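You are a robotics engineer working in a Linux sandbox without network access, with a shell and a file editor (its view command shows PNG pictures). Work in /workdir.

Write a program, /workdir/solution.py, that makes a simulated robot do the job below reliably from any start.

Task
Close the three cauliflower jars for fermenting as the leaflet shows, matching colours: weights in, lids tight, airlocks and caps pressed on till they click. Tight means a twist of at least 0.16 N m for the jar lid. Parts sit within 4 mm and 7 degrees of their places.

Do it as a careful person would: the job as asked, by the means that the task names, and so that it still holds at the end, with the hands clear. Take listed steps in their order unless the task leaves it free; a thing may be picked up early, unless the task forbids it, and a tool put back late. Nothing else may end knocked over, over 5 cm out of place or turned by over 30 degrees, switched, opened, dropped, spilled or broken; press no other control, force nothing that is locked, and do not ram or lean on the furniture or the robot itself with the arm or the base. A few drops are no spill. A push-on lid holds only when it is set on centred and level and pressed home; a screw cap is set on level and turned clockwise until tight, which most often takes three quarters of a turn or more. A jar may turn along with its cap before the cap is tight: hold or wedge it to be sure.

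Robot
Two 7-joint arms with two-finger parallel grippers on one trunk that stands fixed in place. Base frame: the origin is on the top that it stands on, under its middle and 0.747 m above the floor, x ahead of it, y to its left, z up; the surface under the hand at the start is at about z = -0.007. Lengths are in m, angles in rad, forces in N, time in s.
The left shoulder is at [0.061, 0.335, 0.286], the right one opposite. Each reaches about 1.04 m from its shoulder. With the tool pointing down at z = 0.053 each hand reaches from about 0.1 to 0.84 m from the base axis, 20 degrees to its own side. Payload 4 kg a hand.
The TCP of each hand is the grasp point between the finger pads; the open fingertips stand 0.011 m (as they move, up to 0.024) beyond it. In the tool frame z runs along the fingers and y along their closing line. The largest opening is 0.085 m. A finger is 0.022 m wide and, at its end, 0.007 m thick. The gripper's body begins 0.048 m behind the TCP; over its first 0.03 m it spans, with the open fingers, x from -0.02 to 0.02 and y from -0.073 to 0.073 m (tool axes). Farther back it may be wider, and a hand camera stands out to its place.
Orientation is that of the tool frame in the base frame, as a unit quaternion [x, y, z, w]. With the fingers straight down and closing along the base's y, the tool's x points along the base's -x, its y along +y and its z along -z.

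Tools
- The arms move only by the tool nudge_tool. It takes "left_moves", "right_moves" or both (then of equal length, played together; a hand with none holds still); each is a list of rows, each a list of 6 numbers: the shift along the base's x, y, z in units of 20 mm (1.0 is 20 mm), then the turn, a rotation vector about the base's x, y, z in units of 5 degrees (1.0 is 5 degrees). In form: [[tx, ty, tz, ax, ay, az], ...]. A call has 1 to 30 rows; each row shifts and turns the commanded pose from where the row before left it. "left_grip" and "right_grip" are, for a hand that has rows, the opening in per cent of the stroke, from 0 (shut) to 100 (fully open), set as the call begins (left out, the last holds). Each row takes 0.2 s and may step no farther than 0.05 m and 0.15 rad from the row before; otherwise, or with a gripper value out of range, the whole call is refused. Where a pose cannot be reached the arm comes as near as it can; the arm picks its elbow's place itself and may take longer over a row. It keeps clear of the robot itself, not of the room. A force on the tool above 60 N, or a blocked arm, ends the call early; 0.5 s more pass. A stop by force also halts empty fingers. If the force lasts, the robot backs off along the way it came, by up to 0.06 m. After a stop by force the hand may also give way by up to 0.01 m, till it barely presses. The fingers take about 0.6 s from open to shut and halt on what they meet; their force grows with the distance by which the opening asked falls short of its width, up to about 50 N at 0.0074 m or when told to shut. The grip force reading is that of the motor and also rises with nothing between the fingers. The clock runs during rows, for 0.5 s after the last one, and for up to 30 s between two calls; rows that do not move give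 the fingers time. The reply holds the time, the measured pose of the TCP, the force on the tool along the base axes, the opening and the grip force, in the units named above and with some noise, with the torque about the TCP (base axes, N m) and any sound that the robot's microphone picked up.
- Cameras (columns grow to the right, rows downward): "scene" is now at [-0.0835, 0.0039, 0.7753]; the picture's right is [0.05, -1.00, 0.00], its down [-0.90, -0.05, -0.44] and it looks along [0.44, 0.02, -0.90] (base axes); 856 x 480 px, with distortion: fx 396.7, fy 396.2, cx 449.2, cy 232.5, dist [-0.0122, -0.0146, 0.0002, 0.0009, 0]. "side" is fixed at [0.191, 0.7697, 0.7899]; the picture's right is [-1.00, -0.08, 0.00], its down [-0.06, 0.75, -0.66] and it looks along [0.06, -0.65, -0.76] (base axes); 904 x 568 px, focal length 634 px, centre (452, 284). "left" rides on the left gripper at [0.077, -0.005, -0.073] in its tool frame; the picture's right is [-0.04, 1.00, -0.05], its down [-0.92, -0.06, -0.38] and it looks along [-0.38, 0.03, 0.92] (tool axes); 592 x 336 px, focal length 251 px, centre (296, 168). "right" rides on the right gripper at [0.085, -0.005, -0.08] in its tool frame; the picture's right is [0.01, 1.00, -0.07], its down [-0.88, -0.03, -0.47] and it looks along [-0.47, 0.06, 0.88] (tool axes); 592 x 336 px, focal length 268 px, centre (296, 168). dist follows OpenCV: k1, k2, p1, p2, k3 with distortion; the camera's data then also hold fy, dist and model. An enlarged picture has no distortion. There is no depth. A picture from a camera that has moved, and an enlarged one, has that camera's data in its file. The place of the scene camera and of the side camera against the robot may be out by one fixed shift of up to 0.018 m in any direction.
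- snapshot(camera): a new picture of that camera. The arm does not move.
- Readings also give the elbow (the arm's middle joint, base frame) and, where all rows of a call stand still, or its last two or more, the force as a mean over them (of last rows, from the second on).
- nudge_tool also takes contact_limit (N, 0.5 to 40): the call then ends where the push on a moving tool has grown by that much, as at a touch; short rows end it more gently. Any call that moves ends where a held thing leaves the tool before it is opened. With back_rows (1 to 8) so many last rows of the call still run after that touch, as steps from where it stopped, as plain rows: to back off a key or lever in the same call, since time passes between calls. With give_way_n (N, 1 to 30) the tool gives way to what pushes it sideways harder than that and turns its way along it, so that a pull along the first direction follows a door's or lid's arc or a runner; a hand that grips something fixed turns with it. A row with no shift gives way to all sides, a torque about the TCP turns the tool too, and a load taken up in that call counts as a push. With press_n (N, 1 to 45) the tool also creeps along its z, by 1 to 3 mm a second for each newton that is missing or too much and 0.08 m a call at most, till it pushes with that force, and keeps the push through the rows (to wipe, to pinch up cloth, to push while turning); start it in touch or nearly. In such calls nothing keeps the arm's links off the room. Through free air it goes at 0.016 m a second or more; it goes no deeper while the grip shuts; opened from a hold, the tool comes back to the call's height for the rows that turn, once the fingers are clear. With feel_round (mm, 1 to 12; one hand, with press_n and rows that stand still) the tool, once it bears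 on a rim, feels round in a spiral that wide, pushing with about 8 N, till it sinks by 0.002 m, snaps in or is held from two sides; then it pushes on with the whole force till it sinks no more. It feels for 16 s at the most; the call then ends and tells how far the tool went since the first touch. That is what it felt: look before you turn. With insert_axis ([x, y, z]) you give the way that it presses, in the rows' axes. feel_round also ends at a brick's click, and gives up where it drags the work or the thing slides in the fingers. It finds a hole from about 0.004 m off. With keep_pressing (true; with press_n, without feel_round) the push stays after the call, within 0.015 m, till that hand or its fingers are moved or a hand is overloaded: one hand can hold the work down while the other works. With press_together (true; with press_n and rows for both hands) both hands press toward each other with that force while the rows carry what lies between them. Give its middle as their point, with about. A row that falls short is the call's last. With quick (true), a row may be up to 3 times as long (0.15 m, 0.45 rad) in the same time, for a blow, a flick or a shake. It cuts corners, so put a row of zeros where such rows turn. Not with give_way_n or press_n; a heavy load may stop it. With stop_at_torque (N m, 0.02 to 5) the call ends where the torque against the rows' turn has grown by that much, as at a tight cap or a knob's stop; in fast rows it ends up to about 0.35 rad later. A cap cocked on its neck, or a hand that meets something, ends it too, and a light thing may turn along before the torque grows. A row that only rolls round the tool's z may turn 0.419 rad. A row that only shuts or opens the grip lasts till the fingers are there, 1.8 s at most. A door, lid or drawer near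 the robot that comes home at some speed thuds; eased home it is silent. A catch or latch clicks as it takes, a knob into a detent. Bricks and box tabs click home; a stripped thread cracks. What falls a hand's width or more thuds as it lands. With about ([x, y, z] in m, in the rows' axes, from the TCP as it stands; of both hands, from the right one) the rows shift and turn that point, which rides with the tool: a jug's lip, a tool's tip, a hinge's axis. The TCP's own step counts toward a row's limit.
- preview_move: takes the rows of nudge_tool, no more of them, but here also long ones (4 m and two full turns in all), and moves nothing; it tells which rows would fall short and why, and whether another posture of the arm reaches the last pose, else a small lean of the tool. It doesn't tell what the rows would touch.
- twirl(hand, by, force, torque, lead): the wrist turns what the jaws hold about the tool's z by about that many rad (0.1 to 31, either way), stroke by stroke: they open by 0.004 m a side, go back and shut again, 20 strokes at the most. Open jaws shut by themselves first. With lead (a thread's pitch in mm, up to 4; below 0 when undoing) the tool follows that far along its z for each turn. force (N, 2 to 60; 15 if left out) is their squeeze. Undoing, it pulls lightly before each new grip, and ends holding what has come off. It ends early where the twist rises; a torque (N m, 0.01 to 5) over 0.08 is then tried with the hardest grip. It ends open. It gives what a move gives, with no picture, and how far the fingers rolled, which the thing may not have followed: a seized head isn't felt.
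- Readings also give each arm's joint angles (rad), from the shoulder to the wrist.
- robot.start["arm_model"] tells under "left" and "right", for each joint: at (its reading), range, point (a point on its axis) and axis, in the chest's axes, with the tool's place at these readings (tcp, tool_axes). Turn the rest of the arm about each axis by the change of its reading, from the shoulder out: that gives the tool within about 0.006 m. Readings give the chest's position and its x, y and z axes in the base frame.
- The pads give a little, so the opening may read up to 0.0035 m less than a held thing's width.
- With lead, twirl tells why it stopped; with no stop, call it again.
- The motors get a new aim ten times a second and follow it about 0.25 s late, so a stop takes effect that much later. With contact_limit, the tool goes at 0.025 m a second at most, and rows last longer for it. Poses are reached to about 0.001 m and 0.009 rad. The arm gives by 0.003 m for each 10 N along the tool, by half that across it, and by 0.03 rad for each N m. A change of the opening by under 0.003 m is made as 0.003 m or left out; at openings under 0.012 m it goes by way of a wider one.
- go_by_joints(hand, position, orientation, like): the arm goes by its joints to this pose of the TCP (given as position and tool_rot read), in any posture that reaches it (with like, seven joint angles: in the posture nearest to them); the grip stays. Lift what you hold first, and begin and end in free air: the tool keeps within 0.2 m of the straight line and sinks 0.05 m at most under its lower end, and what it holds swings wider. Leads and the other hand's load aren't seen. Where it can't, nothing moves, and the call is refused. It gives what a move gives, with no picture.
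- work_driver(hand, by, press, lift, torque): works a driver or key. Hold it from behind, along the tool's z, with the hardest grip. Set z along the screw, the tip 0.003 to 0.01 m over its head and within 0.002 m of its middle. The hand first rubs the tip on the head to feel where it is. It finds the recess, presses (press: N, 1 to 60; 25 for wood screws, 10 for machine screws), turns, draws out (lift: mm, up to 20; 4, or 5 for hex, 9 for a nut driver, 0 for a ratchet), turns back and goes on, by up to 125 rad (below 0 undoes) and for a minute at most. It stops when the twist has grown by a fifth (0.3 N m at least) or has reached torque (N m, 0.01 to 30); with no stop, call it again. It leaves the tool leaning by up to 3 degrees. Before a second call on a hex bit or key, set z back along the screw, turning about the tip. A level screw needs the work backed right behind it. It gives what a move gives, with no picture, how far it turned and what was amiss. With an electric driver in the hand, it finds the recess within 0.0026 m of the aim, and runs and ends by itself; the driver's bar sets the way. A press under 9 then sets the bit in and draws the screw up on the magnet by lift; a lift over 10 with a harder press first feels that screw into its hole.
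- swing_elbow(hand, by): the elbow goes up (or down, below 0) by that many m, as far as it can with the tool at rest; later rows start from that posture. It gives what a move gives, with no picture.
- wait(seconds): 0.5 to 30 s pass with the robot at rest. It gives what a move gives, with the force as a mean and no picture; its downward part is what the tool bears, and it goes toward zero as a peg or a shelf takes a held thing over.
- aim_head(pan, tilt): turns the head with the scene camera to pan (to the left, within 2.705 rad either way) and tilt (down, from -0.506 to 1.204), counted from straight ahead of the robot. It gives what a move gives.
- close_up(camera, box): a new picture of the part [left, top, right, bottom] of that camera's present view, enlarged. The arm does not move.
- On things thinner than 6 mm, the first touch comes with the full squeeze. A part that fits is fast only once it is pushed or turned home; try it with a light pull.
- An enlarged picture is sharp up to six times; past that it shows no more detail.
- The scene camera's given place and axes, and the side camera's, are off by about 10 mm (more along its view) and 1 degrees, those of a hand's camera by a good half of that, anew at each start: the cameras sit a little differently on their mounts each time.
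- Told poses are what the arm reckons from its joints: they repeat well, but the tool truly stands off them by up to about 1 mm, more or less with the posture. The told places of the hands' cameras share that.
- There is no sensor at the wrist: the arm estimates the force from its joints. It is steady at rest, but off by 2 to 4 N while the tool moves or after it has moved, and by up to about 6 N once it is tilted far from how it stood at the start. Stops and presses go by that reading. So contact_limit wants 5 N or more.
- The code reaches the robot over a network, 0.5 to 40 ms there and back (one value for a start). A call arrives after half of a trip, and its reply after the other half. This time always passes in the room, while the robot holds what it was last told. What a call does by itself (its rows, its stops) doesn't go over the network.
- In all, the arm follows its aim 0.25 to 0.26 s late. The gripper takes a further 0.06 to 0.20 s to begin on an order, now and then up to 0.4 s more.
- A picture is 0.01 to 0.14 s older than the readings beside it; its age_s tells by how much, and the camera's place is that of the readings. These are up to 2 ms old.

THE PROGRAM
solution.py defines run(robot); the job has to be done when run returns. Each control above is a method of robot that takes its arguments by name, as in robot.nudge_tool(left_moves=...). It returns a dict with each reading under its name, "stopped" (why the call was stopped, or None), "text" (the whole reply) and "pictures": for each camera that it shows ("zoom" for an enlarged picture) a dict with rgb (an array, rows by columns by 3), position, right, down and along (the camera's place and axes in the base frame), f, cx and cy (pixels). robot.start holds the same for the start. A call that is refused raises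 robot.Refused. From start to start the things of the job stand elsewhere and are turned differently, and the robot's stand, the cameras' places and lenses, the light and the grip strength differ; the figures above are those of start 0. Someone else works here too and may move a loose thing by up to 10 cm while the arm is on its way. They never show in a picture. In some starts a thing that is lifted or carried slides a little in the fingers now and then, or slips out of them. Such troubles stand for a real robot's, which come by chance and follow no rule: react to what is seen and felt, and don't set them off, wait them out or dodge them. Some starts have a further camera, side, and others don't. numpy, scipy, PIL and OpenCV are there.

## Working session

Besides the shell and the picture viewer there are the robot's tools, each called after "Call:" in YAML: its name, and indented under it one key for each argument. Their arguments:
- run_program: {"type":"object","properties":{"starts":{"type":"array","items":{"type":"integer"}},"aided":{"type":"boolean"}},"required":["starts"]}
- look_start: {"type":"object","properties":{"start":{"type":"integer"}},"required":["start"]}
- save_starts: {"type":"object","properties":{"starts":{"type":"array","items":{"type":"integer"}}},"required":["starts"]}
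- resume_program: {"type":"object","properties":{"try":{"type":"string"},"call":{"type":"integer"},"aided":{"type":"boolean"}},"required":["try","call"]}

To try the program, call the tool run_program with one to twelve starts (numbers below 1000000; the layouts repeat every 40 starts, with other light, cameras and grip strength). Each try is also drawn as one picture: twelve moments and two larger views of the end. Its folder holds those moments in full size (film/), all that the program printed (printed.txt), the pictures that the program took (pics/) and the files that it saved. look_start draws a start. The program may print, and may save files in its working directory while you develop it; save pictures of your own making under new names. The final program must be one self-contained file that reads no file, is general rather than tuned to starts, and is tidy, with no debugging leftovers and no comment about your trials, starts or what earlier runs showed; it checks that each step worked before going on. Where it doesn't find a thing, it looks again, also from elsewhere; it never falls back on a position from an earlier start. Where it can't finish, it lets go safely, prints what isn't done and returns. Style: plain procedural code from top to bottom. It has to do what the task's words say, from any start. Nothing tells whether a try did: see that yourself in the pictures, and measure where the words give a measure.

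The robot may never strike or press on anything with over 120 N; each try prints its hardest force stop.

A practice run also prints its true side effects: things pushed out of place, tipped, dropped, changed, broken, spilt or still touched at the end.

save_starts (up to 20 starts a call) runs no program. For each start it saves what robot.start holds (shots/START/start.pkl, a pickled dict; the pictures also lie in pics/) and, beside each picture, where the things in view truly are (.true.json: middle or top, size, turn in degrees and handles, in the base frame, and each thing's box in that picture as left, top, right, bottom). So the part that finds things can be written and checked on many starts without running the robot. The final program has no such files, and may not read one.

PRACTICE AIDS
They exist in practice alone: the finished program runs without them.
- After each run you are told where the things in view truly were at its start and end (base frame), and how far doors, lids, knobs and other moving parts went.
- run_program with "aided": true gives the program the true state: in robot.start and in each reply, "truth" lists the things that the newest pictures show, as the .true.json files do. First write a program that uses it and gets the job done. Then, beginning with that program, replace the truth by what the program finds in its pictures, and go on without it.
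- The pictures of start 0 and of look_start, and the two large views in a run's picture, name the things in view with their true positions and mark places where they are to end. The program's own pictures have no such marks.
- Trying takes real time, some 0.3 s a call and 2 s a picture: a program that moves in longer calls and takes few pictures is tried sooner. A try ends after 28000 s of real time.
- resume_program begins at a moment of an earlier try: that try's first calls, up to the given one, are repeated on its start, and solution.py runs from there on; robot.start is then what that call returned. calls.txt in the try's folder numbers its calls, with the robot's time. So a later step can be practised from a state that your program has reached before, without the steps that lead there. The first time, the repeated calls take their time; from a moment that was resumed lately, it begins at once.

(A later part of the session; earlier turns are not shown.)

```bash
cd /workdir && cat src/36_find.py src/40_arms.py
```

```text
# ---------------------------------------------------------------- finding the things

CELL, CELLS = 0.002, (370, 700)  # the plan of the table
PLAN = np.moveaxis(np.indices(CELLS), 0, -1) * CELL + [0.02, -0.7]
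ENOUGH = {"holder": 0.55, "jar": 0.36, "weight": 0.42, "lid": 0.55, "airlock": 0.33, "cap": 0.55, "stands": 0.0}  # the least match


def plan_of(views, height, measure):
    """The mean over the views of a measure of the level plane at that height; what lies in it stays sharp."""
    total, count = np.zeros(CELLS + (3,), np.float32), np.full(CELLS, 0.5, np.float32)
    for view in views:
        if "worth" not in view:
            rows, columns = view["rgb"].shape[:2]
            flat = (np.dstack(np.meshgrid(range(2, columns, 4), range(2, rows, 4))) - view["centre"]) / view["f"]
            rays = np.dstack([flat, np.ones(flat.shape[:2])]) @ view["R"].T
            steep = np.clip(-4 * unit(rays)[..., 2] - 2.4, 0, 1).astype(np.float32)
            steep.flat[hidden(view["o"] + 0.3 * rays.reshape(-1, 3), view["o"], view["cover"], 0.002)] = 0
            view["worth"] = cv2.resize(steep, (columns, rows))
        low = np.clip((view["o"][:2] - 0.45 - PLAN[0, 0]) / CELL, 0, np.array(CELLS) - 8).astype(int)
        high = np.clip((view["o"][:2] + 0.45 - PLAN[0, 0]) / CELL, low + 8, CELLS).astype(int)
        lens = np.column_stack([[view["f"], 0, 0], [0, view["f"], 0], [*view["centre"], 1]])
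        warp = lens @ view["R"].T @ np.column_stack([[0, CELL, 0], [CELL, 0, 0], [*PLAN[tuple(low)], height] - view["o"]])
        tones, worth = (cv2.warpPerspective(image, warp, (high - low)[::-1], borderMode=border,
                                            flags=cv2.INTER_LINEAR | cv2.WARP_INVERSE_MAP)
                        for image, border in ((view["tones"], cv2.BORDER_REPLICATE), (view["worth"], 0)))
        values = measure(tones)
        total[low[0]:high[0], low[1]:high[1], :values.shape[2]] += values * worth[..., None]
        count[low[0]:high[0], low[1]:high[1]] += worth
    return total / count[..., None]


def free_cells(things, margin):
    """The cells of the plan that lie farther than the margin from these things."""
    taken = np.zeros(CELLS, np.uint8)
    for middle, axes, half, corner in solids_of(things):
        ends = np.vstack([rim(end * half[2] * UP, half, corner) for end in (-1, 1)]) @ axes.T + middle
        cells = np.round((ends[:, :2] - PLAN[0, 0]) / CELL).astype(np.int32)
        cv2.fillConvexPoly(taken, cv2.convexHull(cells[:, ::-1]), 1)
    return cv2.distanceTransform(1 - taken, cv2.DIST_L2, 5) * CELL > margin


def peaks(marks, count):
    """The cells of the highest peaks."""
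    cells = np.argwhere((marks > 0) & (marks == cv2.dilate(marks, np.ones((15, 15)))))
    return sorted(map(tuple, cells), key=lambda cell: -marks[cell])[:count]


def resting(kind, place, height, axes):
    """A thing with its middle over that place, at that height over the table."""
    return make_thing(kind, [*place, state["table"] + height] - axes[:, 2] * length_of(kind) / 2, axes)


def sweep(kind, poses, survey, allowed, count):
    """Slide a thing's outline over the plan in each pose (height, axes); give it at its best places."""
    best, which = np.zeros(CELLS, np.float32), np.zeros(CELLS, int)
    for index, pose in enumerate(poses):
        points, directions = edges(resting(kind, (0, 0), *pose), 5 * UP)
        pick = np.flatnonzero((np.abs(directions[:, 2]) < 0.7) & (points[:, 2] < 0.15))
        pick = pick[::1 + len(pick) // 120]
        marks = np.zeros(CELLS, np.float32)
        for point, (x, y) in zip(points[pick], unit(directions[pick, :2]).tolist()):
            layer = round(point[2] / 0.004)
            if layer not in survey:
                fields = np.moveaxis(plan_of(survey["views"], layer * 0.004, edge_field), 2, 0)[:2]
                survey[layer] = [np.pad(field, 100) for field in fields]
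            row, column = np.round(point[:2] / CELL).astype(int) + 100
            for field, share in zip(survey[layer], (x * x - y * y, -2 * x * y)):
                cv2.scaleAdd(field[row:row + CELLS[0], column:column + CELLS[1]], share / len(pick), marks, marks)
        which[marks > best] = index
        best = np.maximum(best, marks)
    return [resting(kind, PLAN[cell], *poses[which[cell]]) for cell in peaks(best * allowed, count)]


def turned(height, period, step):
    """Upright poses at that height, turned in steps through the period (both in degrees)."""
    return [(height, rot(UP * angle)) for angle in np.radians(np.arange(0, period, step))]


def guess_airlocks(colours, survey, allowed, others):
    """Airlocks at the blots of their colours, each standing or lying as it matches best."""
    tones = plan_of(survey["views"], state["table"] + 0.026, lambda tones: tones)
    tint = tones - tones.mean(2, keepdims=True)
    blots = cv2.GaussianBlur(tint, (0, 0), 3.5) - cv2.GaussianBlur(tint, (0, 0), 12)
    shades = np.maximum(np.exp(cv2.GaussianBlur(2 * tones - tint, (0, 0), 2) / 1.5) - 1 / 3, 0.01)
    lying = [frame(level(k * np.pi / 8), UP) for k in range(16)]
    guesses = []
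    for colour in colours:
        for cell in peaks(np.float32(blots @ TINTS[colour] * allowed * (unlike(colour, shades) < 1)), 3):
            views = nearest_views(survey["views"], np.r_[PLAN[cell], 0.02], 4)
            trials = [resting("airlock", PLAN[cell] + 0.008 * axes[:2, 2], 0.022, axes) for axes in lying]
            trials = [search(trial, views, others, middle_of(trial), slack(0.004, [0.12, 0.08, 0], trial["axes"]), 2)
                      for trial in trials]
            guesses += sorted(trials, key=lambda trial: -trial["match"])[:2]
            if guesses[-2]["match"] > ENOUGH["airlock"]:
                break
    return guesses + sweep("airlock", [(0.0495, np.eye(3))], survey, allowed, 3)


def settled(thing):
    """The thing as it would stand at its place: on the table, on a board or aslant on a board's edge."""
    middle, radius = middle_of(thing), BODIES[thing["kind"]][0][1][0]
    probes = np.r_[middle[:2], state["table"] + BOARD / 2] + 0.001 * np.array([[0, 0, 0], [1, 0, 0], [0, 1, 0]])
    beyond, *slope = distance_to(solids_of(state["boards"]), probes)
    axes = rot(swing(thing["axes"][:, 2], UP)) @ thing["axes"]
    poses = [(BOARD, axes)] * int(beyond < 0.004) + [(0, axes)] * int(beyond > radius - 0.005)
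    if 0 < beyond < 1.5 * radius:
        tilt = BOARD / (radius + min(beyond, 0.6 * radius))
        poses.append((radius * tilt, rot(tilt * unit(np.cross(UP, [*(slope - beyond), 0]))) @ axes))
    poses = [resting(thing["kind"], middle[:2], floor + length_of(thing["kind"]) / 2, axes) for floor, axes in poses]
    return [{**thing, "pos": pose["pos"], "axes": pose["axes"]} for pose in poses]


def fit_loose(guess, views, others):
    """Fit a thing that lies somewhere about the guess; it stands as it should unless the views say otherwise."""
    views, kind = nearest_views(views, middle_of(guess), 8), guess["kind"]
    spread = slack(0.003, [0.1, 0.1, 0.2 * (kind == "jar")], guess["axes"])
    free = search(guess, views, others, point_on(guess, 0.7 * length_of(kind)), spread, 5)
    fits = [refine(free, views, others, slack(0.005, 0.15))]
    if kind != "airlock":
        fits += [refine(thing, views, others, slack([0.005, 0.005, 0], [0.01, 0.01, 0.2] if thing["axes"][2, 2] < 0.999 else [0, 0, 0.2]))
                 for thing in settled(fits[0])]
    return max(fits, key=lambda thing: thing["match"] - 0.06 * (thing is fits[0]))


def find(kind, colours, survey, known):
    """The loose things of that kind and these colours that the survey shows besides the known things."""
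    others, views = solids_of(known), survey["views"]
    if kind == "airlock":
        allowed = free_cells([thing for thing in known if thing["kind"] != "stands"], 0.004)
        guesses = guess_airlocks(colours, survey, allowed, others)
    else:
        poses = [pose for floor in (0, BOARD) for pose in turned(floor + length_of(kind) / 2, 90, 10 if kind == "jar" else 90)]
        guesses = sweep(kind, poses, survey, free_cells(known, 0.01), len(colours) + (4 if kind == "cap" else 2))
    found = []
    for thing in sorted((fit_loose(guess, views, others) for guess in guesses), key=lambda thing: -thing["match"]):
        if thing["match"] > ENOUGH[kind] and distance_to(solids_of(found), middle_of(thing)) > 0.01:
            found.append(thing)
    shades = [shade_of(thing, views, others + solids_of(found[:k] + found[k + 1:])) for k, thing in enumerate(found)]
    # The labels on the glass are small and pale, so the jars are only compared with one another.
    misfit = np.reshape([-0.1 * np.log(shade) @ unit(TINTS[colour]) if kind == "jar" else min(unlike(colour, shade), 2)
                         for shade in shades for colour in colours], (len(found), len(colours)))
    pairs = linear_sum_assignment((misfit.T - [thing["match"] for thing in found]).T)
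    return [{**found[i], "colour": colours[k]} for i, k in zip(*pairs) if misfit[i, k] < 1]


def best_fit(guesses, survey, known, rise=0.0):
    """The best of these guesses at a thing that stands flat, if it is good enough."""
    fits = [refine(guess, survey["views"], solids_of(known), slack([0.01, 0.01, rise], [0, 0, 0.1]), 0.005) for guess in guesses]
    return [thing for thing in sorted(fits, key=lambda thing: -thing["match"])[:1] if thing["match"] > ENOUGH.get(thing["kind"], 0.4)]


def quarter_turns(things):
    return [{**thing, "axes": thing["axes"] @ rot(UP * k * np.pi / 2)} for thing in things for k in range(4)]


def find_holder(survey):
    poses = [pose for height in (0.01, 0.018, 0.026) for pose in turned(height, 180, 2)]
    return best_fit(quarter_turns(sweep("holder", poses, survey, True, 1))[::2], survey, [], 0.01)


def find_slab(kind, survey, known):
    return best_fit(sweep(kind, turned(length_of(kind) / 2, 180, 2), survey, free_cells(known, 0.07), 3), survey, [])


def find_leaflet(cloud, known):
    """The solid of the leaflet, which leans back: the slanting plane with most of the room's points on it."""
    points = cloud[(cloud[:, 2] > state["table"] + 0.02) & (cloud[:, 0] > 0.2) & (distance_to(solids_of(known), cloud) > 0.02)]
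    dice, best = np.random.default_rng(0), points[:0]
    for _ in range(300 * (len(points) > 12)):
        a, b, c = dice.choice(points, 3, replace=False)
        normal = unit(np.cross(b - a, c - a))
        on_it = points[np.abs((points - a) @ normal) < 0.004]
        if 0.2 < abs(normal[2]) < 0.8 and len(on_it) > len(best):
            best = on_it
    if len(best) < 12:
        return []
    axes = frame(np.linalg.svd(best - best.mean(0), full_matrices=False)[2][2], UP)
    ends = np.percentile((best - best.mean(0)) @ axes[:, 1], [2, 98])
    middle = best.mean(0) + axes @ [(0.14 - best[:, 2].mean()) / axes[2, 0], ends.mean(), 0]
    return placed([prism(0.15 / axes[2, 0], np.ptp(ends) / 2 + 0.05, -0.006, 0.006)], middle, axes)


# ---------------------------------------------------------------- the arms

UPPER_ARM, FOREARM, WRIST = 0.4208, 0.3143, 0.3095
WIDE = 0.085
STILL = [0.0] * 6


def call(name, **arguments):
    reply = getattr(state["robot"], name)(**arguments)
    if "left_position" in reply:
        state["now"] = reply
    state["clicked"] |= bool(re.search("heard:.*(snap|click)", reply["text"]))
    return reply


def pose(hand):
    return np.array(state["now"][hand + "_position"]), Rotation.from_quat(state["now"][hand + "_tool_rot"]).as_matrix()


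def opening(hand):
    return min(max(state["now"][hand + "_gripper_width"], 0.0), WIDE)


def shoulder(hand):
    return np.array([0.06, 0.33 * SIDE[hand], 0.286])


def pointing_down(hand, position, turn):
    """Tool axes with the fingers straight down and the camera turned by that much from the side away from the shoulder."""
    return frame(-UP, level(heading(position - shoulder(hand)) + turn))


def posture(hand, position, axes):
    """The joint angles for that pose with the elbow up; where it is out of reach, they are out of their ranges."""
    wrist = position - WRIST * axes[:, 2] - shoulder(hand)
    bend = np.arccos(np.clip((wrist @ wrist - UPPER_ARM ** 2 - FOREARM ** 2) / (2 * UPPER_ARM * FOREARM), -1, 1))
    stoop = slant(unit(wrist)) - np.arctan2(FOREARM * np.sin(bend), UPPER_ARM + FOREARM * np.cos(bend))
    rest = rot([0, -stoop - bend, 0]) @ rot(-heading(wrist) * UP) @ axes
    twist = wrap(heading(rest[:, 2]), np.pi)
    flex = np.arctan2(rest[:, 2] @ level(twist), rest[2, 2])
    roll = heading(rot([0, -flex, 0]) @ rot(-twist * UP) @ rest[:, 0])
    side = -SIDE[hand]
    return np.array([side * heading(wrist), stoop, 0.0, bend, -side * twist, flex, side * wrap(np.pi - roll)])


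def in_range(joints):
    return 0.5 < joints[3] < 2.5 and np.all(np.abs(joints) < [1.7, 2.0, 1.0, 2.5, 2.0, 1.95, 2.9])


def tool_at(hand, joints):
    """The pose of the TCP in a posture with the elbow up."""
    side = -SIDE[hand]
    upper = rot(side * joints[0] * UP) @ rot([0, joints[1], 0])
    fore = upper @ rot([0, joints[3], 0])
    axes = fore @ rot(-side * joints[4] * UP) @ rot([0, joints[5], 0]) @ rot((np.pi - side * joints[6]) * UP)
    return shoulder(hand) + (UPPER_ARM * upper + FOREARM * fore + WRIST * axes)[:, 2], axes


def nudge(hand, rows, grip=None, **limits):
    """Play rows with one hand; give the reason if they were stopped."""
    if grip is not None:
        limits[hand + "_grip"] = float(np.clip(100 * grip / WIDE, 0, 100))
    return call("nudge_tool", **{hand + "_moves": np.array(rows, float).tolist()}, **limits)["stopped"]


def move(hand, position, axes, grip=None, pace=0.04, **limits):
    """Move straight toward a pose, by the pace in each row; give the reason if the move was stopped."""
    here, now = pose(hand)
    way, turn = position - here, rotvec(axes @ now.T)
    count = int(min(max(norm(way) / pace, norm(turn) / 0.12) + 1, 30))
    return nudge(hand, [np.r_[way / 0.02, np.degrees(turn) / 5] / count] * count, grip, **limits)


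def reach(hand, position, axes, grip=None, within=0.003):
    """Move straight to a pose through free air."""
    for _ in range(4):
        here, now = pose(hand)
        if grip is None and norm(position - here) < within and norm(rotvec(axes @ now.T)) < 0.006 + 10 * within:
            return
        if stopped := move(hand, position, axes, grip):
            raise Trouble(stopped)
        grip = None
    if norm(position - pose(hand)[0]) > 0.004:
        raise Trouble("the arm falls short")


def set_grip(hand, width):
    nudge(hand, [STILL], width)


def carried(hand, position, axes):
    """The hand's load as it would stand with the TCP in that pose, as a list of one thing or none."""
    return [{**thing, "pos": position + axes @ thing["hold"][0], "axes": axes @ thing["hold"][1]}
            for thing in state["things"] if thing.get("hand") == hand]


def bulk(hand, position, axes, width):
    """Points all through the hand and round its load, with the TCP in that pose."""
    load = [thing["pos"] + fixed_edges(thing["kind"])[::3, :3] @ thing["axes"].T for thing in carried(hand, position, axes)]
    return np.vstack([position + hand_dots(round(width, 3)) @ axes.T] + load)


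def standing(*but):
    """The things on the table, but these."""
    return [thing for thing in state["things"] if not thing.get("hand") and not any(thing is other for other in but)]


def go_to(hand, position, axes):
    """Go to a pose by the joints, which keeps the elbow up."""
    if stopped := call("go_by_joints", hand=hand, position=position.tolist(), like=posture(hand, position, axes).tolist(),
                       orientation=Rotation.from_matrix(axes).as_quat().tolist())["stopped"]:
        raise Trouble(stopped)


def travel(hand, position, axes, grip=None, within=0.003):
    """Go to a pose by way of the free air over the things."""
    solids = solids_of(standing()) + state["leaflet"]
    ends, width = (pose(hand), (position, axes)), opening(hand)
    floor = max([0.06] + [point_on(thing, length_of(thing["kind"]))[2] for thing in standing()]) + 0.03
    for floor in floor + np.arange(0, 0.3, 0.02):
        start, goal = ((at + max(floor - bulk(hand, at, way, width)[:, 2].min(), 0) * UP, way) for at, way in ends)
        route = np.linspace(posture(hand, *start), posture(hand, *goal), 14)
        swept = np.array([bulk(hand, *tool_at(hand, joints), width)[::2] for joints in route])
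        if distance_to(solids, swept).min() > 0.025 and swept[..., 2].min() > 0.07:
            break
    reach(hand, *start, within=0.01)
    try:
        go_to(hand, *goal)
    except state["robot"].Refused:
        for stop in (tool_at(hand, route[4]), tool_at(hand, route[9]), goal):
            go_to(hand, *stop)
    reach(hand, position, axes, grip, within)


def parking(hand):
    position = np.array([0.3, 0.04 + 0.39 * SIDE[hand], 0.32])
    return position, frame(-UP, level(0))


def park(hand):
    if norm(pose(hand)[0] - parking(hand)[0]) > 0.01:
        travel(hand, *parking(hand))


def eye_of(hand, position, axes):
    return position + axes @ state["camera"][hand]["offset"]


def look(hand, point=None, size=1.0):
    """A view from the hand's camera, enlarged so that it is that high at the point."""
    camera, (position, axes) = state["camera"][hand], pose(hand)
    corner, box = np.zeros(2), camera["size"]
    if point is not None:
        local = (point - eye_of(hand, position, axes)) @ axes @ camera["axes"]
        box = box * np.clip(camera["f"] * size / local[2] / box[1], 0.2, 1)
        corner = np.clip(camera["f"] * local[:2] / local[2] + (camera["size"] - box) / 2, 0, camera["size"] - box)
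    picture = call("close_up", camera=hand, box=np.r_[corner, corner + box].tolist())["pictures"]["zoom"]
    return make_view(picture, hand, *pose(hand), opening(hand))


def begin(robot):
    state.clear()
    state.update(robot=robot, now=robot.start, clicked=False, table=-0.005, things=[], boards=[], leaflet=[],
                 camera={}, mount={hand: np.zeros(6) for hand in SIDE})
    for hand in SIDE:
        picture, (position, axes) = robot.start["pictures"][hand], pose(hand)
        state["camera"][hand] = {"offset": (picture["position"] - position) @ axes, "f": picture["f"],
                                 "axes": axes.T @ np.column_stack([picture[key] for key in ("right", "down", "along")]),
                                 "size": np.array(picture["rgb"].shape[1::-1], float)}
```

```bash
cd /workdir && cat src/50_survey.py src/60_plan.py
```

```text
# ---------------------------------------------------------------- taking stock

STEPS = ("jar", "weight", "lid", "airlock", "cap")
SEAT = {"jar": 0.014, "weight": 0.103, "lid": 0.109, "airlock": 0.1275, "cap": 0.1875}  # the foot's height at the end


def look_round(hand, place):
    """Four views from over that place, with the wrist a quarter turn further for each."""
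    position = np.r_[np.clip(place[:2], [0.3, -0.31], [0.4, 0.36]), 0.3]
    way = 1 if SIDE[hand] * state["now"][hand + "_joint angles"][6] < 0 else -1
    views = []
    for turn in (0.75, 0.25, -0.25, -0.75):
        travel(hand, position, pointing_down(hand, position, way * turn * np.pi), WIDE)
        views.append(look(hand))
    return views


def look_aslant(hand):
    """Two views straight down on the hand's side of the table, for which the tool leans."""
    views, camera = [], state["camera"][hand]
    for y in (0.38, 0.2):
        eye = np.array([0.33, y * SIDE[hand], 0.4])
        way = 1 if (SIDE[hand] * state["now"][hand + "_joint angles"][6] < 0) == (y > 0.3) else -1
        axes = pointing_down(hand, eye, 1.4 * way) @ rot(swing(camera["axes"][:, 2], UP))
        travel(hand, eye - axes @ camera["offset"], axes, WIDE)
        views.append(look(hand))
    return views


def things_of(kind):
    return [thing for thing in state["things"] if thing["kind"] == kind]


def missing(kind):
    """The colours in which no part of that kind is known; the weights have none."""
    colours = [thing["colour"] for thing in things_of(kind)]
    return [None] * (3 - len(colours)) if kind == "weight" else [colour for colour in COLOURS if colour not in colours]


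def find_missing(survey, kinds=("lid", "jar", "cap", "weight", "airlock")):
    for kind in kinds:
        if missing(kind):
            state["things"] += find(kind, missing(kind), survey, standing())


def first_views():
    """Views of the whole table from both hands."""
    views = []
    for hand in sorted(SIDE, key=lambda hand: abs(pose(hand)[0][1])):
        position, axes = pose(hand)
        reach(hand, np.r_[position[:2], max(position[2], 0.32)], axes)
        views += look_round(hand, [0.34, 0.33 * SIDE[hand]])
    for hand in SIDE:
        views += look_aslant(hand) + look_round(hand, [0.38, 0.06])
        park(hand)
    return views


def find_all(views):
    """Calibrate the cameras and find everything on the table."""
    cloud, survey = calibrate(views), {"views": views}
    things = state["things"] = find_holder(survey)
    if not things:
        raise Trouble("the jar holder isn't to be seen")
    state["table"] = things[0]["pos"][2] = things[0]["pos"][2] + 0.0007  # its top edges are rounded
    things += find_slab("press", survey, things)
    state["boards"] = []
    for kind in ("large board", "small board"):
        state["boards"] += find_slab(kind, survey, things + state["boards"])
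    find_missing(survey, ("lid", "jar", "cap", "weight"))
    stands = [{**board, "kind": "stands"} for board in state["boards"] if board["kind"] == "large board"]
    things += best_fit(quarter_turns(stands), survey, things)
    find_missing(survey, ("airlock",))
    state["leaflet"] = find_leaflet(cloud, things)


def seat(kind, colour):
    """The part of that kind as it is to stand in the end on the jar of that colour."""
    holder = things_of("holder")[0]
    return make_thing(kind, holder["pos"] + holder["axes"] @ [POCKETS[colour], 0, SEAT[kind]], holder["axes"])


def follow_holder(survey):
    """If the holder has been moved, move what it holds along with it."""
    holder = things_of("holder")[0]
    for found in find_holder(survey):
        change = np.r_[(found["pos"] - holder["pos"])[:2], 0, rotvec(found["axes"] @ holder["axes"].T)]
        if norm(change[:3]) > 0.003 or norm(change[3:]) > 0.03:
            for thing in [thing for thing in state["things"] if thing.get("jar")] + [holder]:
                thing.update(shifted(thing, holder["pos"], change))


def take_stock(place):
    """Look for the loose parts anew, first round that place and then all over the table, till none is missing."""
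    views = []
    for place in [place] + sorted([(0.34, 0.33), (0.34, -0.3), (0.36, 0.03)], key=lambda other: abs(other[1] - place[1])):
        hand = "left" if place[1] > 0 else "right"
        park(OTHER[hand])
        views += look_round(hand, place)
        survey = {"views": views}
        follow_holder(survey)
        for thing in [thing for thing in standing() if thing["kind"] in STEPS and not thing.get("jar")]:
            if len(nearest_views(views, middle_of(thing), 3)) == 3:
                fit = fit_loose(thing, views, solids_of(standing(thing)))
                if fit["match"] > ENOUGH[thing["kind"]]:
                    thing.update(fit)
                else:
                    state["things"] = standing(thing)
        find_missing(survey)
        if not any(missing(kind) for kind in STEPS):
            return


# ---------------------------------------------------------------- choosing how to hold a part

# How wide each part is between the pads, and how far over its foot the pads end.
GRIP = {"jar": (0.058, 0.055), "weight": (0.015, 0.0105), "lid": (0.055, 0.004), "airlock": (0.031, 0.044), "cap": (0.038, 0.003)}


def upright_grasps(thing, leans=np.arange(0, 0.9, 0.12)):
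    """Grasps from the part's top, with the tool leaning by these angles about its closing line."""
    width, height = GRIP[thing["kind"]]
    axis, count = thing["axes"][:, 2], 4 if thing["kind"] == "jar" else 24
    for turn, lean, side in itertools.product(np.arange(count) * 2 * np.pi / count, leans, (1, -1)):
        if lean > 0 or side > 0:
            toward = thing["axes"] @ level(turn)
            axes = frame(-np.cos(lean) * axis - np.sin(lean) * toward, side * toward)
            lowest = point_on(thing, height) + (0.011 - 0.012 * np.sin(lean)) * toward
            position = lowest - axes @ [0.011 * side, 0, fingertip(width)]
            askew = thing["kind"] in ("weight", "lid", "cap") and (lean > 0.3 or slant(axis) > 0.08)
            yield {"pos": position, "axes": axes, "width": width, "cost": 2 * lean + askew, "way": "to move" if askew else "upright"}


def lying_grasps(thing):
    """Grasps of a lying airlock across its body; and others, good only to move it, for where it is hemmed in."""
    axis = thing["axes"][:, 2]
    for side, roll in itertools.product((1, -1), (0, 0.25, -0.25, 0.5, -0.5)):
        down = -rot(roll * axis) @ frame(axis, UP)[:, 0]
        for along, lean in itertools.product((0.029, 0.036, 0.044, 0.054, 0.066), (0, 0.2, -0.2, 0.4, -0.4)):
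            axes = frame(down + lean * axis, -side * axis)
            position = point_on(thing, along) + (0.006 - fingertip(0.031)) * axes[:, 2]
            cost = 2 * abs(roll) + 2 * abs(lean) + 30 * (along - 0.029) + 0.3 * (side < 0) + 3 * (along > 0.05)
            yield {"pos": position, "axes": axes, "width": 0.031, "cost": cost, "way": "across" if along < 0.05 else "to move"}
        aside = np.cross(axis, down)
        for low, high in itertools.product((0, 0.008, -0.008), (0.006, -0.006, 0.016, -0.016)):
            foot, top = thing["pos"] + low * aside, point_on(thing, 0.069) + high * aside
            axes = frame(down, side * np.cross(top - foot, down))
            position = (foot + top) / 2 + (0.006 - fingertip(0.07)) * down
            cost = 3 + 2 * abs(roll) + 50 * (abs(low) + abs(high - low))
            yield {"pos": position, "axes": axes, "width": 0.07, "cost": cost, "way": "to move"}


def crowding(hand, position, axes, widths, things):
    """The cost of the hand's nearness, at these openings, to the things, the table and the other hand."""
    points = position + np.vstack([hand_dots(round(width, 3)) for width in widths]) @ axes.T
    solids = solids_of(things) + state["leaflet"] + placed(HAND_BODY + fingers(WIDE), *parking(OTHER[hand]))
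    solids = [solid for solid in solids if norm((solid[0] - position)[:2]) < norm(solid[2]) + 0.3]
    floor = min(points[:, 2].min() - state["table"], distance_to(solids_of(state["boards"]), points).min())
    gap = min(distance_to(solids, points).min(), 10 * floor - 0.01 if floor > 0.001 else floor - 0.001)
    # The room is known to be free only as far out as things stand on the table.
    limit = np.min([thing["pos"][1] for thing in state["boards"] + things_of("press")] + [-0.3]) - 0.09
    beyond = max(limit - points[:, 1].min(), 0)
    return np.interp(gap, [-0.02, 0, 0.002, 0.004, 0.012], [60, 10, 3, 1, 0]) + 40 * beyond


def strain(hand, position, axes):
    """The cost of that pose for the arm."""
    postures = [posture(hand, position + rise * UP, axes) for rise in (-0.003, 0.1)]
    if not all(in_range(joints) for joints in postures):
        return 1000
    roll = postures[0][6]
    return slant(-axes[:, 2]) + 0.05 * abs(roll) + 0.05 * abs(roll - state["now"][hand + "_joint angles"][6])


def lookout(thing, grasp):
    """Where the TCP waits over a grasp while the camera checks the part."""
    top = (thing["pos"] + fixed_edges(thing["kind"])[:, :3] @ thing["axes"].T)[:, 2].max()
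    lowest = (grasp["pos"] + hand_dots(grasp["width"]) @ grasp["axes"].T)[:, 2].min()
    return grasp["pos"] + (max(top + 0.015, state["table"] + 0.05) - lowest) * UP


def choose_grasp(hand, thing, grasps):
    """The grasp that is easiest, clearest of other things and unlike those that have failed."""
    options = []
    for grasp in grasps:
        failed = sum(3 * abs(grasp["axes"][:, 1] @ axes[:, 1]) ** 8 * np.exp(-norm(grasp["pos"] - at) / 0.015)
                     for at, axes in state.setdefault("failed", []))
        cost = grasp["cost"] + strain(hand, grasp["pos"], grasp["axes"]) + failed
        options += [{**grasp, "open": min(grasp["width"] + gap, WIDE), "cost": cost + extra} for gap, extra in ((0.016, 0), (0.008, 0.5))]
    best = {"cost": 40}
    for grasp in sorted(options, key=lambda grasp: grasp["cost"]):
        if grasp["cost"] >= best["cost"]:
            break
        grasp["cost"] += crowding(hand, grasp["pos"], grasp["axes"], (grasp["width"], grasp["open"]), standing(thing, *under(thing)))
        if grasp["cost"] < best["cost"]:
            eye = eye_of(hand, lookout(thing, grasp), grasp["axes"])
            grasp["cost"] += 4 * hidden(edges(thing, eye)[0], eye, solids_of(standing(thing, *under(thing))), 0.0).mean()
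            best = min(best, grasp, key=lambda grasp: grasp["cost"])
    if "pos" not in best:
        raise Trouble("there is no room for the fingers")
    return best


def under(thing):
    """The parts on the same jar as this one."""
    return [other for other in state["things"] if thing.get("jar") and other.get("jar") == thing["jar"]]


def tool_for(thing, goal):
    """The pose of the TCP that brings the held thing to the goal's pose."""
    axes = goal["axes"] @ thing["hold"][1].T
    return goal["pos"] - axes @ thing["hold"][0], axes


def choose_turn(hand, thing, goal, things):
    """The goal, turned about its axis as suits the arm and leaves room among the things for the hand."""
    def cost(goal):
        position, axes = tool_for(thing, goal)
        return strain(hand, position, axes) + crowding(hand, position, axes, (opening(hand) + 0.012,), things)

    count = 4 if thing["kind"] == "jar" else 16
    return min(({**goal, "axes": goal["axes"] @ rot(2 * np.pi * k / count * UP)} for k in range(count)), key=cost)
```

```bash
cd /workdir && cat src/70_handle.py src/80_job.py; cat dev/trace.py
```

```text
# ---------------------------------------------------------------- handling a part

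TOUCH = 7  # N


def view_of(hand, thing):
    return look(hand, middle_of(thing), 0.06 + length_of(thing["kind"]))


def check(thing, views, others, spread):
    """The thing's pose as the views show it, close to where it is thought to be."""
    fit = refine(search(thing, views, others, middle_of(thing), spread, 3), views, others, spread, 0.0012)
    if fit["match"] < ENOUGH[thing["kind"]]:
        raise Trouble(f"the {thing['kind']} isn't where it should be")
    return fit


def take_hold(hand, thing):
    """Note how the thing lies in the hand."""
    position, axes = pose(hand)
    thing.update(hand=hand, hold=((thing["pos"] - position) @ axes, axes.T @ thing["axes"]))


def check_hold(thing):
    """See whether the thing has slid in the fingers, and how it lies in them now."""
    hand = thing["hand"]
    position, axes = pose(hand)
    thing.update(carried(hand, position, axes)[0])
    if opening(hand) < 0.006:
        raise Trouble("it has slipped out of the fingers")
    views, pads = [view_of(hand, thing)], position + 0.015 * axes[:, 2]
    kept = refine(thing, views, [], slack([0.0007, 0.0007, 0.0004], 0.003, axes), 0.0012)
    spread = slack([0.004, 0.0007, 0.004], [0.01, 0.12, 0.01], axes)
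    guesses = [shifted(thing, pads, np.r_[0, 0, -drop, turn * axes[:, 1]]) for drop in (0, 0.008) for turn in (0, 0.25, -0.25)]
    slid = [refine(search(guess, views, [], pads, spread, 5), views, [], spread, 0.0012) for guess in guesses]
    fit = max([kept] + slid, key=lambda fit: fit["match"] + 0.1 * (fit is kept))
    if fit["match"] < ENOUGH[thing["kind"]]:
        raise Trouble("it lies askew in the fingers")
    thing.update(fit)
    take_hold(hand, thing)


def close_on(hand, thing, grasp):
    """Go from the lookout into the grasp, which moves with the part as the camera now sees it, and shut the fingers."""
    lying = slant(thing["axes"][:, 2]) > 1
    spread = slack([0.003, 0.003, 0], [0, 0, 0.1 * (lying or thing["kind"] == "jar")])
    position, axes = grasp["pos"], grasp["axes"]
    for _ in range(4):
        fit = check(thing, [view_of(hand, thing)], solids_of(standing(thing)), spread)
        turn, moved = fit["axes"] @ thing["axes"].T, norm(middle_of(fit) - middle_of(thing)) > 0.0025
        position, axes = fit["pos"] + turn @ (position - thing["pos"]), turn @ axes
        thing.update(fit)
        reach(hand, np.r_[position[:2], pose(hand)[0][2]], axes, within=0.001)
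        if not moved:
            break
    if move(hand, position, axes, pace=0.004, contact_limit=TOUCH):
        if pose(hand)[0][2] > position[2] + 0.003:
            state["failed"].append((position, axes))
            raise Trouble("a finger has met something")
        position = pose(hand)[0] + 0.002 * UP
    reach(hand, position, axes, within=0.0008)
    set_grip(hand, 0)
    if abs(opening(hand) - grasp["width"]) > 0.004:
        state["failed"].append((position, axes))
        set_grip(hand, grasp["open"])
        raise Trouble("the fingers have missed it")


def pick(thing):
    """Pick up a loose part; give the way in which it is held."""
    hand = "left" if thing["pos"][1] > 0 else "right"
    grasp = choose_grasp(hand, thing, upright_grasps(thing) if slant(thing["axes"][:, 2]) < 0.8 else lying_grasps(thing))
    park(OTHER[hand])
    travel(hand, lookout(thing, grasp), grasp["axes"], grasp["open"])
    close_on(hand, thing, grasp)
    take_hold(hand, thing)
    return grasp["way"]


def let_go(thing, gap=0.012, back=None):
    """Open the fingers by that gap and draw the hand back, straight up unless told otherwise."""
    hand = thing["hand"]
    position, axes = pose(hand)
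    thing.update(carried(hand, position, axes)[0], hand=None)
    set_grip(hand, opening(hand) + gap)
    reach(hand, position + (0.03 * UP if back is None else back), axes)


def free_spots(hand, near):
    """Points on the table and the boards where there is room to set a part down, the best first, with their costs."""
    spots = np.dstack([PLAN, np.full(CELLS, state["table"] + BOARD / 2)])[::8, ::8].reshape(-1, 3)
    spots = spots[(np.abs(spots[:, 0] - 0.32) < 0.16) & (np.abs(spots[:, 1] - 0.17 * SIDE[hand]) < 0.21)]
    room = distance_to(solids_of(standing()) + state["leaflet"], spots + 0.01 * UP)
    ring = np.array([0.045 * level(k * np.pi / 6) for k in range(12)])
    on_board = (distance_to(solids_of(state["boards"]), spots[:, None] + ring) < 0).mean(1)
    cramped = np.maximum(0.26 - norm((spots - shoulder(hand))[:, :2]), 0)
    costs = 2 * norm(spots - near) + 100 * np.maximum(0.065 - room, 0) + 3 * (on_board % 1 > 0) + 20 * cramped
    spots[:, 2] = state["table"] + BOARD * np.ceil(on_board)
    return [(spots[k], costs[k]) for k in np.argsort(costs)[:40]]


def put_aside(thing):
    """Set the held thing down on a flat and free spot: upright if it is held from its top, else lying."""
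    hand = thing["hand"]
    thing.update(carried(hand, *pose(hand))[0])
    axis = thing["axes"][:, 2]
    axes = rot(swing(axis, UP if thing["hold"][1][2, 2] < -0.6 else unit(axis * [1, 1, 0]))) @ thing["axes"]
    outline = fixed_edges(thing["kind"])[:, :3] @ axes.T
    offset, tool = tool_for(thing, {"pos": -np.r_[outline[:, :2].mean(0), outline[:, 2].min()], "axes": axes})
    position = min(((spot + offset, cost) for spot, cost in free_spots(hand, thing["pos"])),
                   key=lambda option: option[1] + strain(hand, option[0], tool)
                   + crowding(hand, option[0], tool, (opening(hand) + 0.012,), standing()))[0]
    travel(hand, position + 0.015 * UP, tool)
    move(hand, position - 0.015 * UP, tool, pace=0.002, contact_limit=TOUCH)
    let_go(thing)
    if slant(axes[:, 2]) < 1:
        thing["pos"][2] = position[2] - offset[2]


def hand_over(thing):
    """Pass a part that is held across its axis to the other hand, which takes it from its top."""
    giver, taker = thing["hand"], OTHER[thing["hand"]]
    axis = unit([0, SIDE[taker], 1])
    own_z = thing["hold"][1][2]
    goal = make_thing(thing["kind"], [0.36, -0.07 * SIDE[taker], 0.31], frame(axis, -UP) @ rot(-heading(own_z) * UP))
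    travel(giver, *tool_for(thing, goal))
    check_hold(thing)
    width, height = GRIP[thing["kind"]]
    across = pose(giver)[1][:, 1]
    axes = frame(-thing["axes"][:, 2], across * np.sign(across[0]))
    position = point_on(thing, height + fingertip(width))
    travel(taker, position - 0.12 * axes[:, 2], axes)
    reach(taker, position - 0.04 * axes[:, 2], axes, width + 0.014)
    check_hold(thing)
    position = point_on(thing, height + fingertip(width))
    reach(taker, position - 0.04 * axes[:, 2], axes, within=0.0006)
    if move(taker, position, axes, pace=0.004, contact_limit=TOUCH):
        raise Trouble("the other hand can't get round it")
    set_grip(taker, 0)
    if abs(opening(taker) - width) > 0.004:
        raise Trouble("the other hand has missed it")
    let_go(thing, back=-0.06 * pose(giver)[1][:, 2])
    thing.update(pos=pose(taker)[0] + (height + fingertip(width)) * pose(taker)[1][:, 2], axes=pose(taker)[1] * [1, -1, -1])
    take_hold(taker, thing)
    park(giver)


# ---------------------------------------------------------------- the job

# For each part: how far over its final height it rests when it is only set on, and how far it has gone in by then.
FIT = {"jar": (0.0, 0.022), "weight": (0.012, 0.009), "lid": (0.006, 0.009), "airlock": (0.001, 0.0115), "cap": (0.001, 0.008)}
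GOES_ON = {"weight": "jar", "lid": "jar", "airlock": "lid", "cap": "airlock"}


def on_jar(kind, colour):
    return next((thing for thing in things_of(kind) if thing.get("jar") == colour), None)


def aim(thing, colour, goal):
    """The goal for the held part, as the hand's camera sees what it goes on."""
    hand, kind = thing["hand"], thing["kind"]
    base = on_jar(GOES_ON[kind], colour) if kind in GOES_ON else things_of("holder")[0]
    views = [look(hand, goal["pos"] + FIT[kind][1] * UP, 0.2 if kind == "jar" else 0.09)]
    others = solids_of(standing(base) + carried(hand, *pose(hand)))
    base.update(check(base, views, others, slack([0.002, 0.002, 0], [0, 0, 0.02] if kind == "jar" else 0.003)))
    if kind == "jar":
        rest = seat(kind, colour)
        turn = wrap(heading(rest["axes"][:, 0]) - heading(goal["axes"][:, 0]), np.pi / 2)
        return {**goal, "pos": rest["pos"], "axes": rot(turn * UP) @ goal["axes"]}
    return {**goal, "pos": np.r_[point_on(base, length_of(base["kind"]))[:2], goal["pos"][2]]}


def set_on(thing, colour):
    """Bring the held part to its place and lower it till it rests there."""
    hand, kind = thing["hand"], thing["kind"]
    proud, depth = FIT[kind]
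    goal = seat(kind, colour)
    goal["pos"] += proud * UP
    goal = choose_turn(hand, thing, goal, [other for other in standing() if other.get("jar") != colour])
    for attempt, (x, y) in enumerate([(0, 0), (0, 0), (1, 0), (-1, 0), (0, 1), (0, -1)]):
        position, axes = tool_for(thing, goal)
        ahead = unit(axes[:, 0] * [1, 1, 0])
        (reach if attempt else travel)(hand, position + (depth + 0.04) * UP - 0.03 * ahead, axes)
        check_hold(thing)
        goal = aim(thing, colour, goal)
        position, axes = tool_for(thing, goal)
        position += 0.002 * (x * ahead + y * np.cross(UP, ahead))
        reach(hand, position + (depth + 0.008) * UP, axes, within=0.0005)
        touched = move(hand, position - (0.003 if kind == "weight" else 0.008) * UP, axes, pace=0.002, contact_limit=TOUCH)
        if opening(hand) < 0.006:
            raise Trouble("it has slipped out of the fingers")
        if pose(hand)[0][2] - position[2] < 0.5 * depth:
            if kind == "weight":  # fingers that open inside the neck would jam there
                reach(hand, position, axes, within=0.001)
            elif not touched:
                raise Trouble("nothing bears it")
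            thing["jar"] = colour
            return
        reach(hand, position + (depth + 0.02) * UP, axes)
    raise Trouble("it doesn't go in")


def press(hand):
    """Press down, harder each time, till there is a click."""
    for force in (22, 33, 45, 45):
        nudge(hand, [STILL] * 8, press_n=force)
        if state["clicked"]:
            return
    raise Trouble("there was no click")


def tighten(hand, lid):
    """Take the lid from straight above and screw it down."""
    lid.update(pos=np.r_[lid["pos"][:2], seat("lid", lid["jar"])["pos"][2] + FIT["lid"][0]], axes=np.eye(3))
    grasp = choose_grasp(hand, lid, upright_grasps(lid, (0,)))
    travel(hand, lookout(lid, grasp), grasp["axes"], grasp["open"])
    close_on(hand, lid, grasp)
    for _ in range(3):
        if "torque asked" in call("twirl", hand=hand, by=14, force=30, torque=0.35, lead=4)["text"]:
            break
    else:
        raise Trouble("it doesn't get tight")
    lid["pos"] = lid["pos"] - FIT["lid"][0] * UP


def press_cap(hand, cap):
    """Press on the middle of the cap with the shut fingertips."""
    cap.update(pos=np.r_[cap["pos"][:2], seat("cap", cap["jar"])["pos"][2] + FIT["cap"][0]], axes=np.eye(3))
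    axes = frame(-UP, pose(hand)[1][:, 0])
    reach(hand, point_on(cap, 0.07), axes)
    set_grip(hand, 0)
    cap.update(check(cap, [view_of(hand, cap)], [], slack([0.002, 0.002, 0], 0)))
    position = point_on(cap, length_of("cap") + fingertip(0))
    reach(hand, position + 0.012 * UP, axes, within=0.001)
    move(hand, position - 0.006 * UP, axes, pace=0.002, contact_limit=TOUCH)
    if pose(hand)[0][2] > position[2] + 0.003:
        raise Trouble("it sits askew")
    press(hand)
    move(hand, position + 0.03 * UP, axes)


def fit_part(kind, colour):
    """Fetch a part and fit it for the jar of that colour."""
    loose = [thing for thing in things_of(kind) if thing["colour"] in (colour, None) and not thing.get("jar")]
    if not loose:
        raise SystemError("it isn't to be seen")
    thing = state["part"] = loose[0]
    for _ in range(3):
        if (way := pick(thing)) != "to move":
            break
        put_aside(thing)
    else:
        raise Trouble("it can't be held as it has to be")
    if way == "across":
        hand_over(thing)
    hand, state["clicked"] = thing["hand"], False
    set_on(thing, colour)
    if kind == "airlock":
        press(hand)
    let_go(thing)
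    if kind == "lid":
        tighten(hand, thing)
    elif kind == "cap":
        press_cap(hand, thing)
    thing.update(pos=np.r_[thing["pos"][:2], seat(kind, colour)["pos"][2]], axes=seat(kind, colour)["axes"], done=True)


def recover():
    """Free the hands after a trouble and find the parts again."""
    for hand in SIDE:
        position, axes = pose(hand)
        for thing in [thing for thing in state["things"] if thing.get("hand") == hand]:
            thing.update(carried(hand, position, axes)[0])
            if opening(hand) < 0.006:
                thing["hand"] = None
    for thing in [thing for thing in state["things"] if thing.get("hand")]:
        park(OTHER[thing["hand"]])
        put_aside(thing)
    state["part"]["jar"] = None
    take_stock(state["part"]["pos"])


def run(robot):
    begin(robot)
    left = list(itertools.product(STEPS, COLOURS))
    try:
        find_all(first_views())
        if any(missing(kind) for kind in STEPS):
            take_stock((0.36, -0.2))
        for kind, colour in list(left):
            for attempt in range(3):
                try:
                    fit_part(kind, colour)
                    left.remove((kind, colour))
                    break
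                except (Trouble, robot.Refused) as trouble:
                    print(f"The {kind} for the {colour} jar: {trouble}.")
                    recover()
            else:
                break
        for hand in SIDE:
            park(hand)
    except (SystemError, Trouble, robot.Refused) as trouble:
        print(f"Stopped: {trouble}.")
    if left:
        print("Not done:", ", ".join(f"{colour} {kind}" for kind, colour in left))


# ======== development harness ========
import sys as _sys, os as _os, pickle as _pickle, time as _time, traceback as _tb
np.set_printoptions(precision=1, suppress=True, linewidth=220)
cv2.setNumThreads(1)
_D = {'all': open('all.txt', 'w', buffering=1), 'n': 0, 'k': 0, 'truth': [], 'out': None}
def _log(*a): print('%4d %6.1f' % (_D['n'], state['now']['time']), *a, file=_D['out'])
def _kind(t):
    n = t['name']
    return 'holder' if 'holder' in n else 'lid' if 'lid' in n else 'cap' if 'cap' in n else 'weight' if 'weight' in n else 'airlock' if n == 'airlock' else 'jar' if 'jar' in n else n
def _err(t):
    c = [x for x in _D['truth'] if _kind(x) == t['kind']]
    s = 'm%.2f t%.0f' % (t.get('match', 0), np.degrees(slant(t['axes'][:, 2])))
    if not c: return s + ' at %s' % (middle_of(t) * 1000).round()
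    x = min(c, key=lambda x: norm(x['centre'] - middle_of(t)))
    return s + '/%d e%s' % (x['tilt'], (middle_of(t) - x['centre']) * 1000)
def _save(tag, **k):
    _D['k'] += 1
    if 'views' in k: k['views'] = [{**{a: b for a, b in v.items() if a not in ('tones', 'field', 'worth', 'rgb')}, 'png': cv2.imencode('.png', v['rgb'])[1]} for v in k['views']]
    _pickle.dump({**k, 'truth': _D['truth'], 'state': {a: b for a, b in state.items() if a not in ('robot', 'now')}}, open('v%04d_%s.pkl' % (_D['n'], tag), 'wb'))
def _wrap(name):
    def deco(f):
        g = globals()[name]; globals()[name] = lambda *a, **k: f(g, *a, **k)
    return deco
@_wrap('call')
def _(g, name, **k):
    _D['n'] += 1
    try: r = g(name, **k)
    except Exception as e: _log('REFUSED', name, e); raise
    if r.get('truth') and name == 'close_up': _D['truth'] = r['truth']
    extra = [l[:200] for l in r['text'].split('\n') if not l.startswith(('left_', 'right_', 'chest', 'head', 'time', 'left joints', 'right joints', 'truth', 'stops so', 'hardest press', 'stopped:', 'stopped in'))]
    h = k.get('hand') or ('left' if 'left_moves' in k else 'right')
    if name != 'close_up':
        m = np.sum(k.get(h + '_moves', [STILL]), 0) * [20, 20, 20, 5, 5, 5]
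        print(_D['n'], '%.1f' % r['time'], name[:5], h, m, {a: b for a, b in k.items() if a.endswith(('grip', 'limit', '_n'))}, '->', np.array(r[h + '_position']) * 1000, 'F', np.array(r[h + '_force']), 'w', r[h + '_gripper_width'], 'j3', r[h + '_joint angles'][2], r['stopped'] or '', file=_D['all'])
    if r['stopped'] and 'as much as was asked' in r['stopped'] and not extra: return r
    if name != 'close_up' and (r['stopped'] or 'heard' in r['text'] or name == 'twirl' or 'press_n' in k):
        _log('     ', name, h, k.get('press_n', ''), np.array(r[h + '_position']) * 1000, 'F', np.array(r[h + '_force']), 'w', r[h + '_gripper_width'], r['stopped'] or '', *[e.replace('the force on the tool changed by as much as was asked', 'touch') for e in extra])
    return r
@_wrap('look')
def _(g, *a, **k):
    _D['view'] = g(*a, **k); return _D['view']
@_wrap('check')
def _(g, thing, views, others, spread, *a):
    f = None
    try:
        f = g(thing, views, others, spread, *a); _log('   check', thing['kind'], 'd', (middle_of(f) - middle_of(thing)) * 1000, _err(f)); return f
    except Trouble: _log('   check FAILED', thing['kind'], _err(thing)); raise
    finally: _save('check', views=views, thing=thing, fit=f, others=others, spread=spread)
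@_wrap('check_hold')
def _(g, thing, *a):
    h = thing['hold']; before = carried(thing['hand'], *pose(thing['hand']))[0]
    try: return g(thing, *a)
    finally:
        _log('   hold', thing['kind'], 'd', (thing['hold'][0] - h[0]) * 1000, np.degrees(rotvec(thing['hold'][1] @ h[1].T)), _err(thing), 'w', opening(thing['hand']))
        _save('hold', views=[_D['view']], thing=before, fit=thing, others=[], pose=pose(thing['hand']))
@_wrap('choose_grasp')
def _(g, hand, thing, *a):
    t = _time.process_time(); r = g(hand, thing, *a)
    _log('   grasp', hand, r['way'], 'at', r['pos'] * 1000, 'lean %.0f open %.3f cost %.1f cpu %.1f' % (np.degrees(slant(-r['axes'][:, 2])), r['open'], r['cost'], _time.process_time() - t)); return r
@_wrap('find_missing')
def _(g, survey, *a):
    old = list(state['things']); g(survey, *a)
    _D['truth'] = list({(t['name'], tuple(t['centre'])): t for v in survey['views'] for t in v.get('truth', [])}.values())
    new = [t for t in state['things'] if not any(t is o for o in old)]
    _log('   found', *(['%s %s %s;' % (t['kind'], t['colour'], _err(t)) for t in new] if len(new) < 5 else [len(new)]), 'missing', [(k, missing(k)) for k in STEPS if missing(k)])
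    _save('survey', views=survey['views'])
@_wrap('make_view')
def _(g, *a): return {**g(*a), 'truth': _D['truth']}
@_wrap('fit_part')
def _(g, kind, colour, *a):
    _log('PART', kind, colour, 'cpu %.0f' % _time.process_time()); _save('part')
    try: return g(kind, colour, *a)
    except Trouble as e: _log('TROUBLE', kind, colour, e, [f.name for f in _tb.extract_tb(e.__traceback__) if f.name not in ('_', '<lambda>')]); raise
@_wrap('run')
def _(g, robot):
    _D['out'] = open('out.txt', 'w', buffering=1)
    g(robot); _log('END cpu %.0f' % _time.process_time())
def _restore(robot, path):
    state.clear(); state.update(_pickle.load(open(path,'rb'))['state']); state.update(robot=robot, now=robot.start)
    _D['out'] = open('out.txt', 'w', buffering=1)
```

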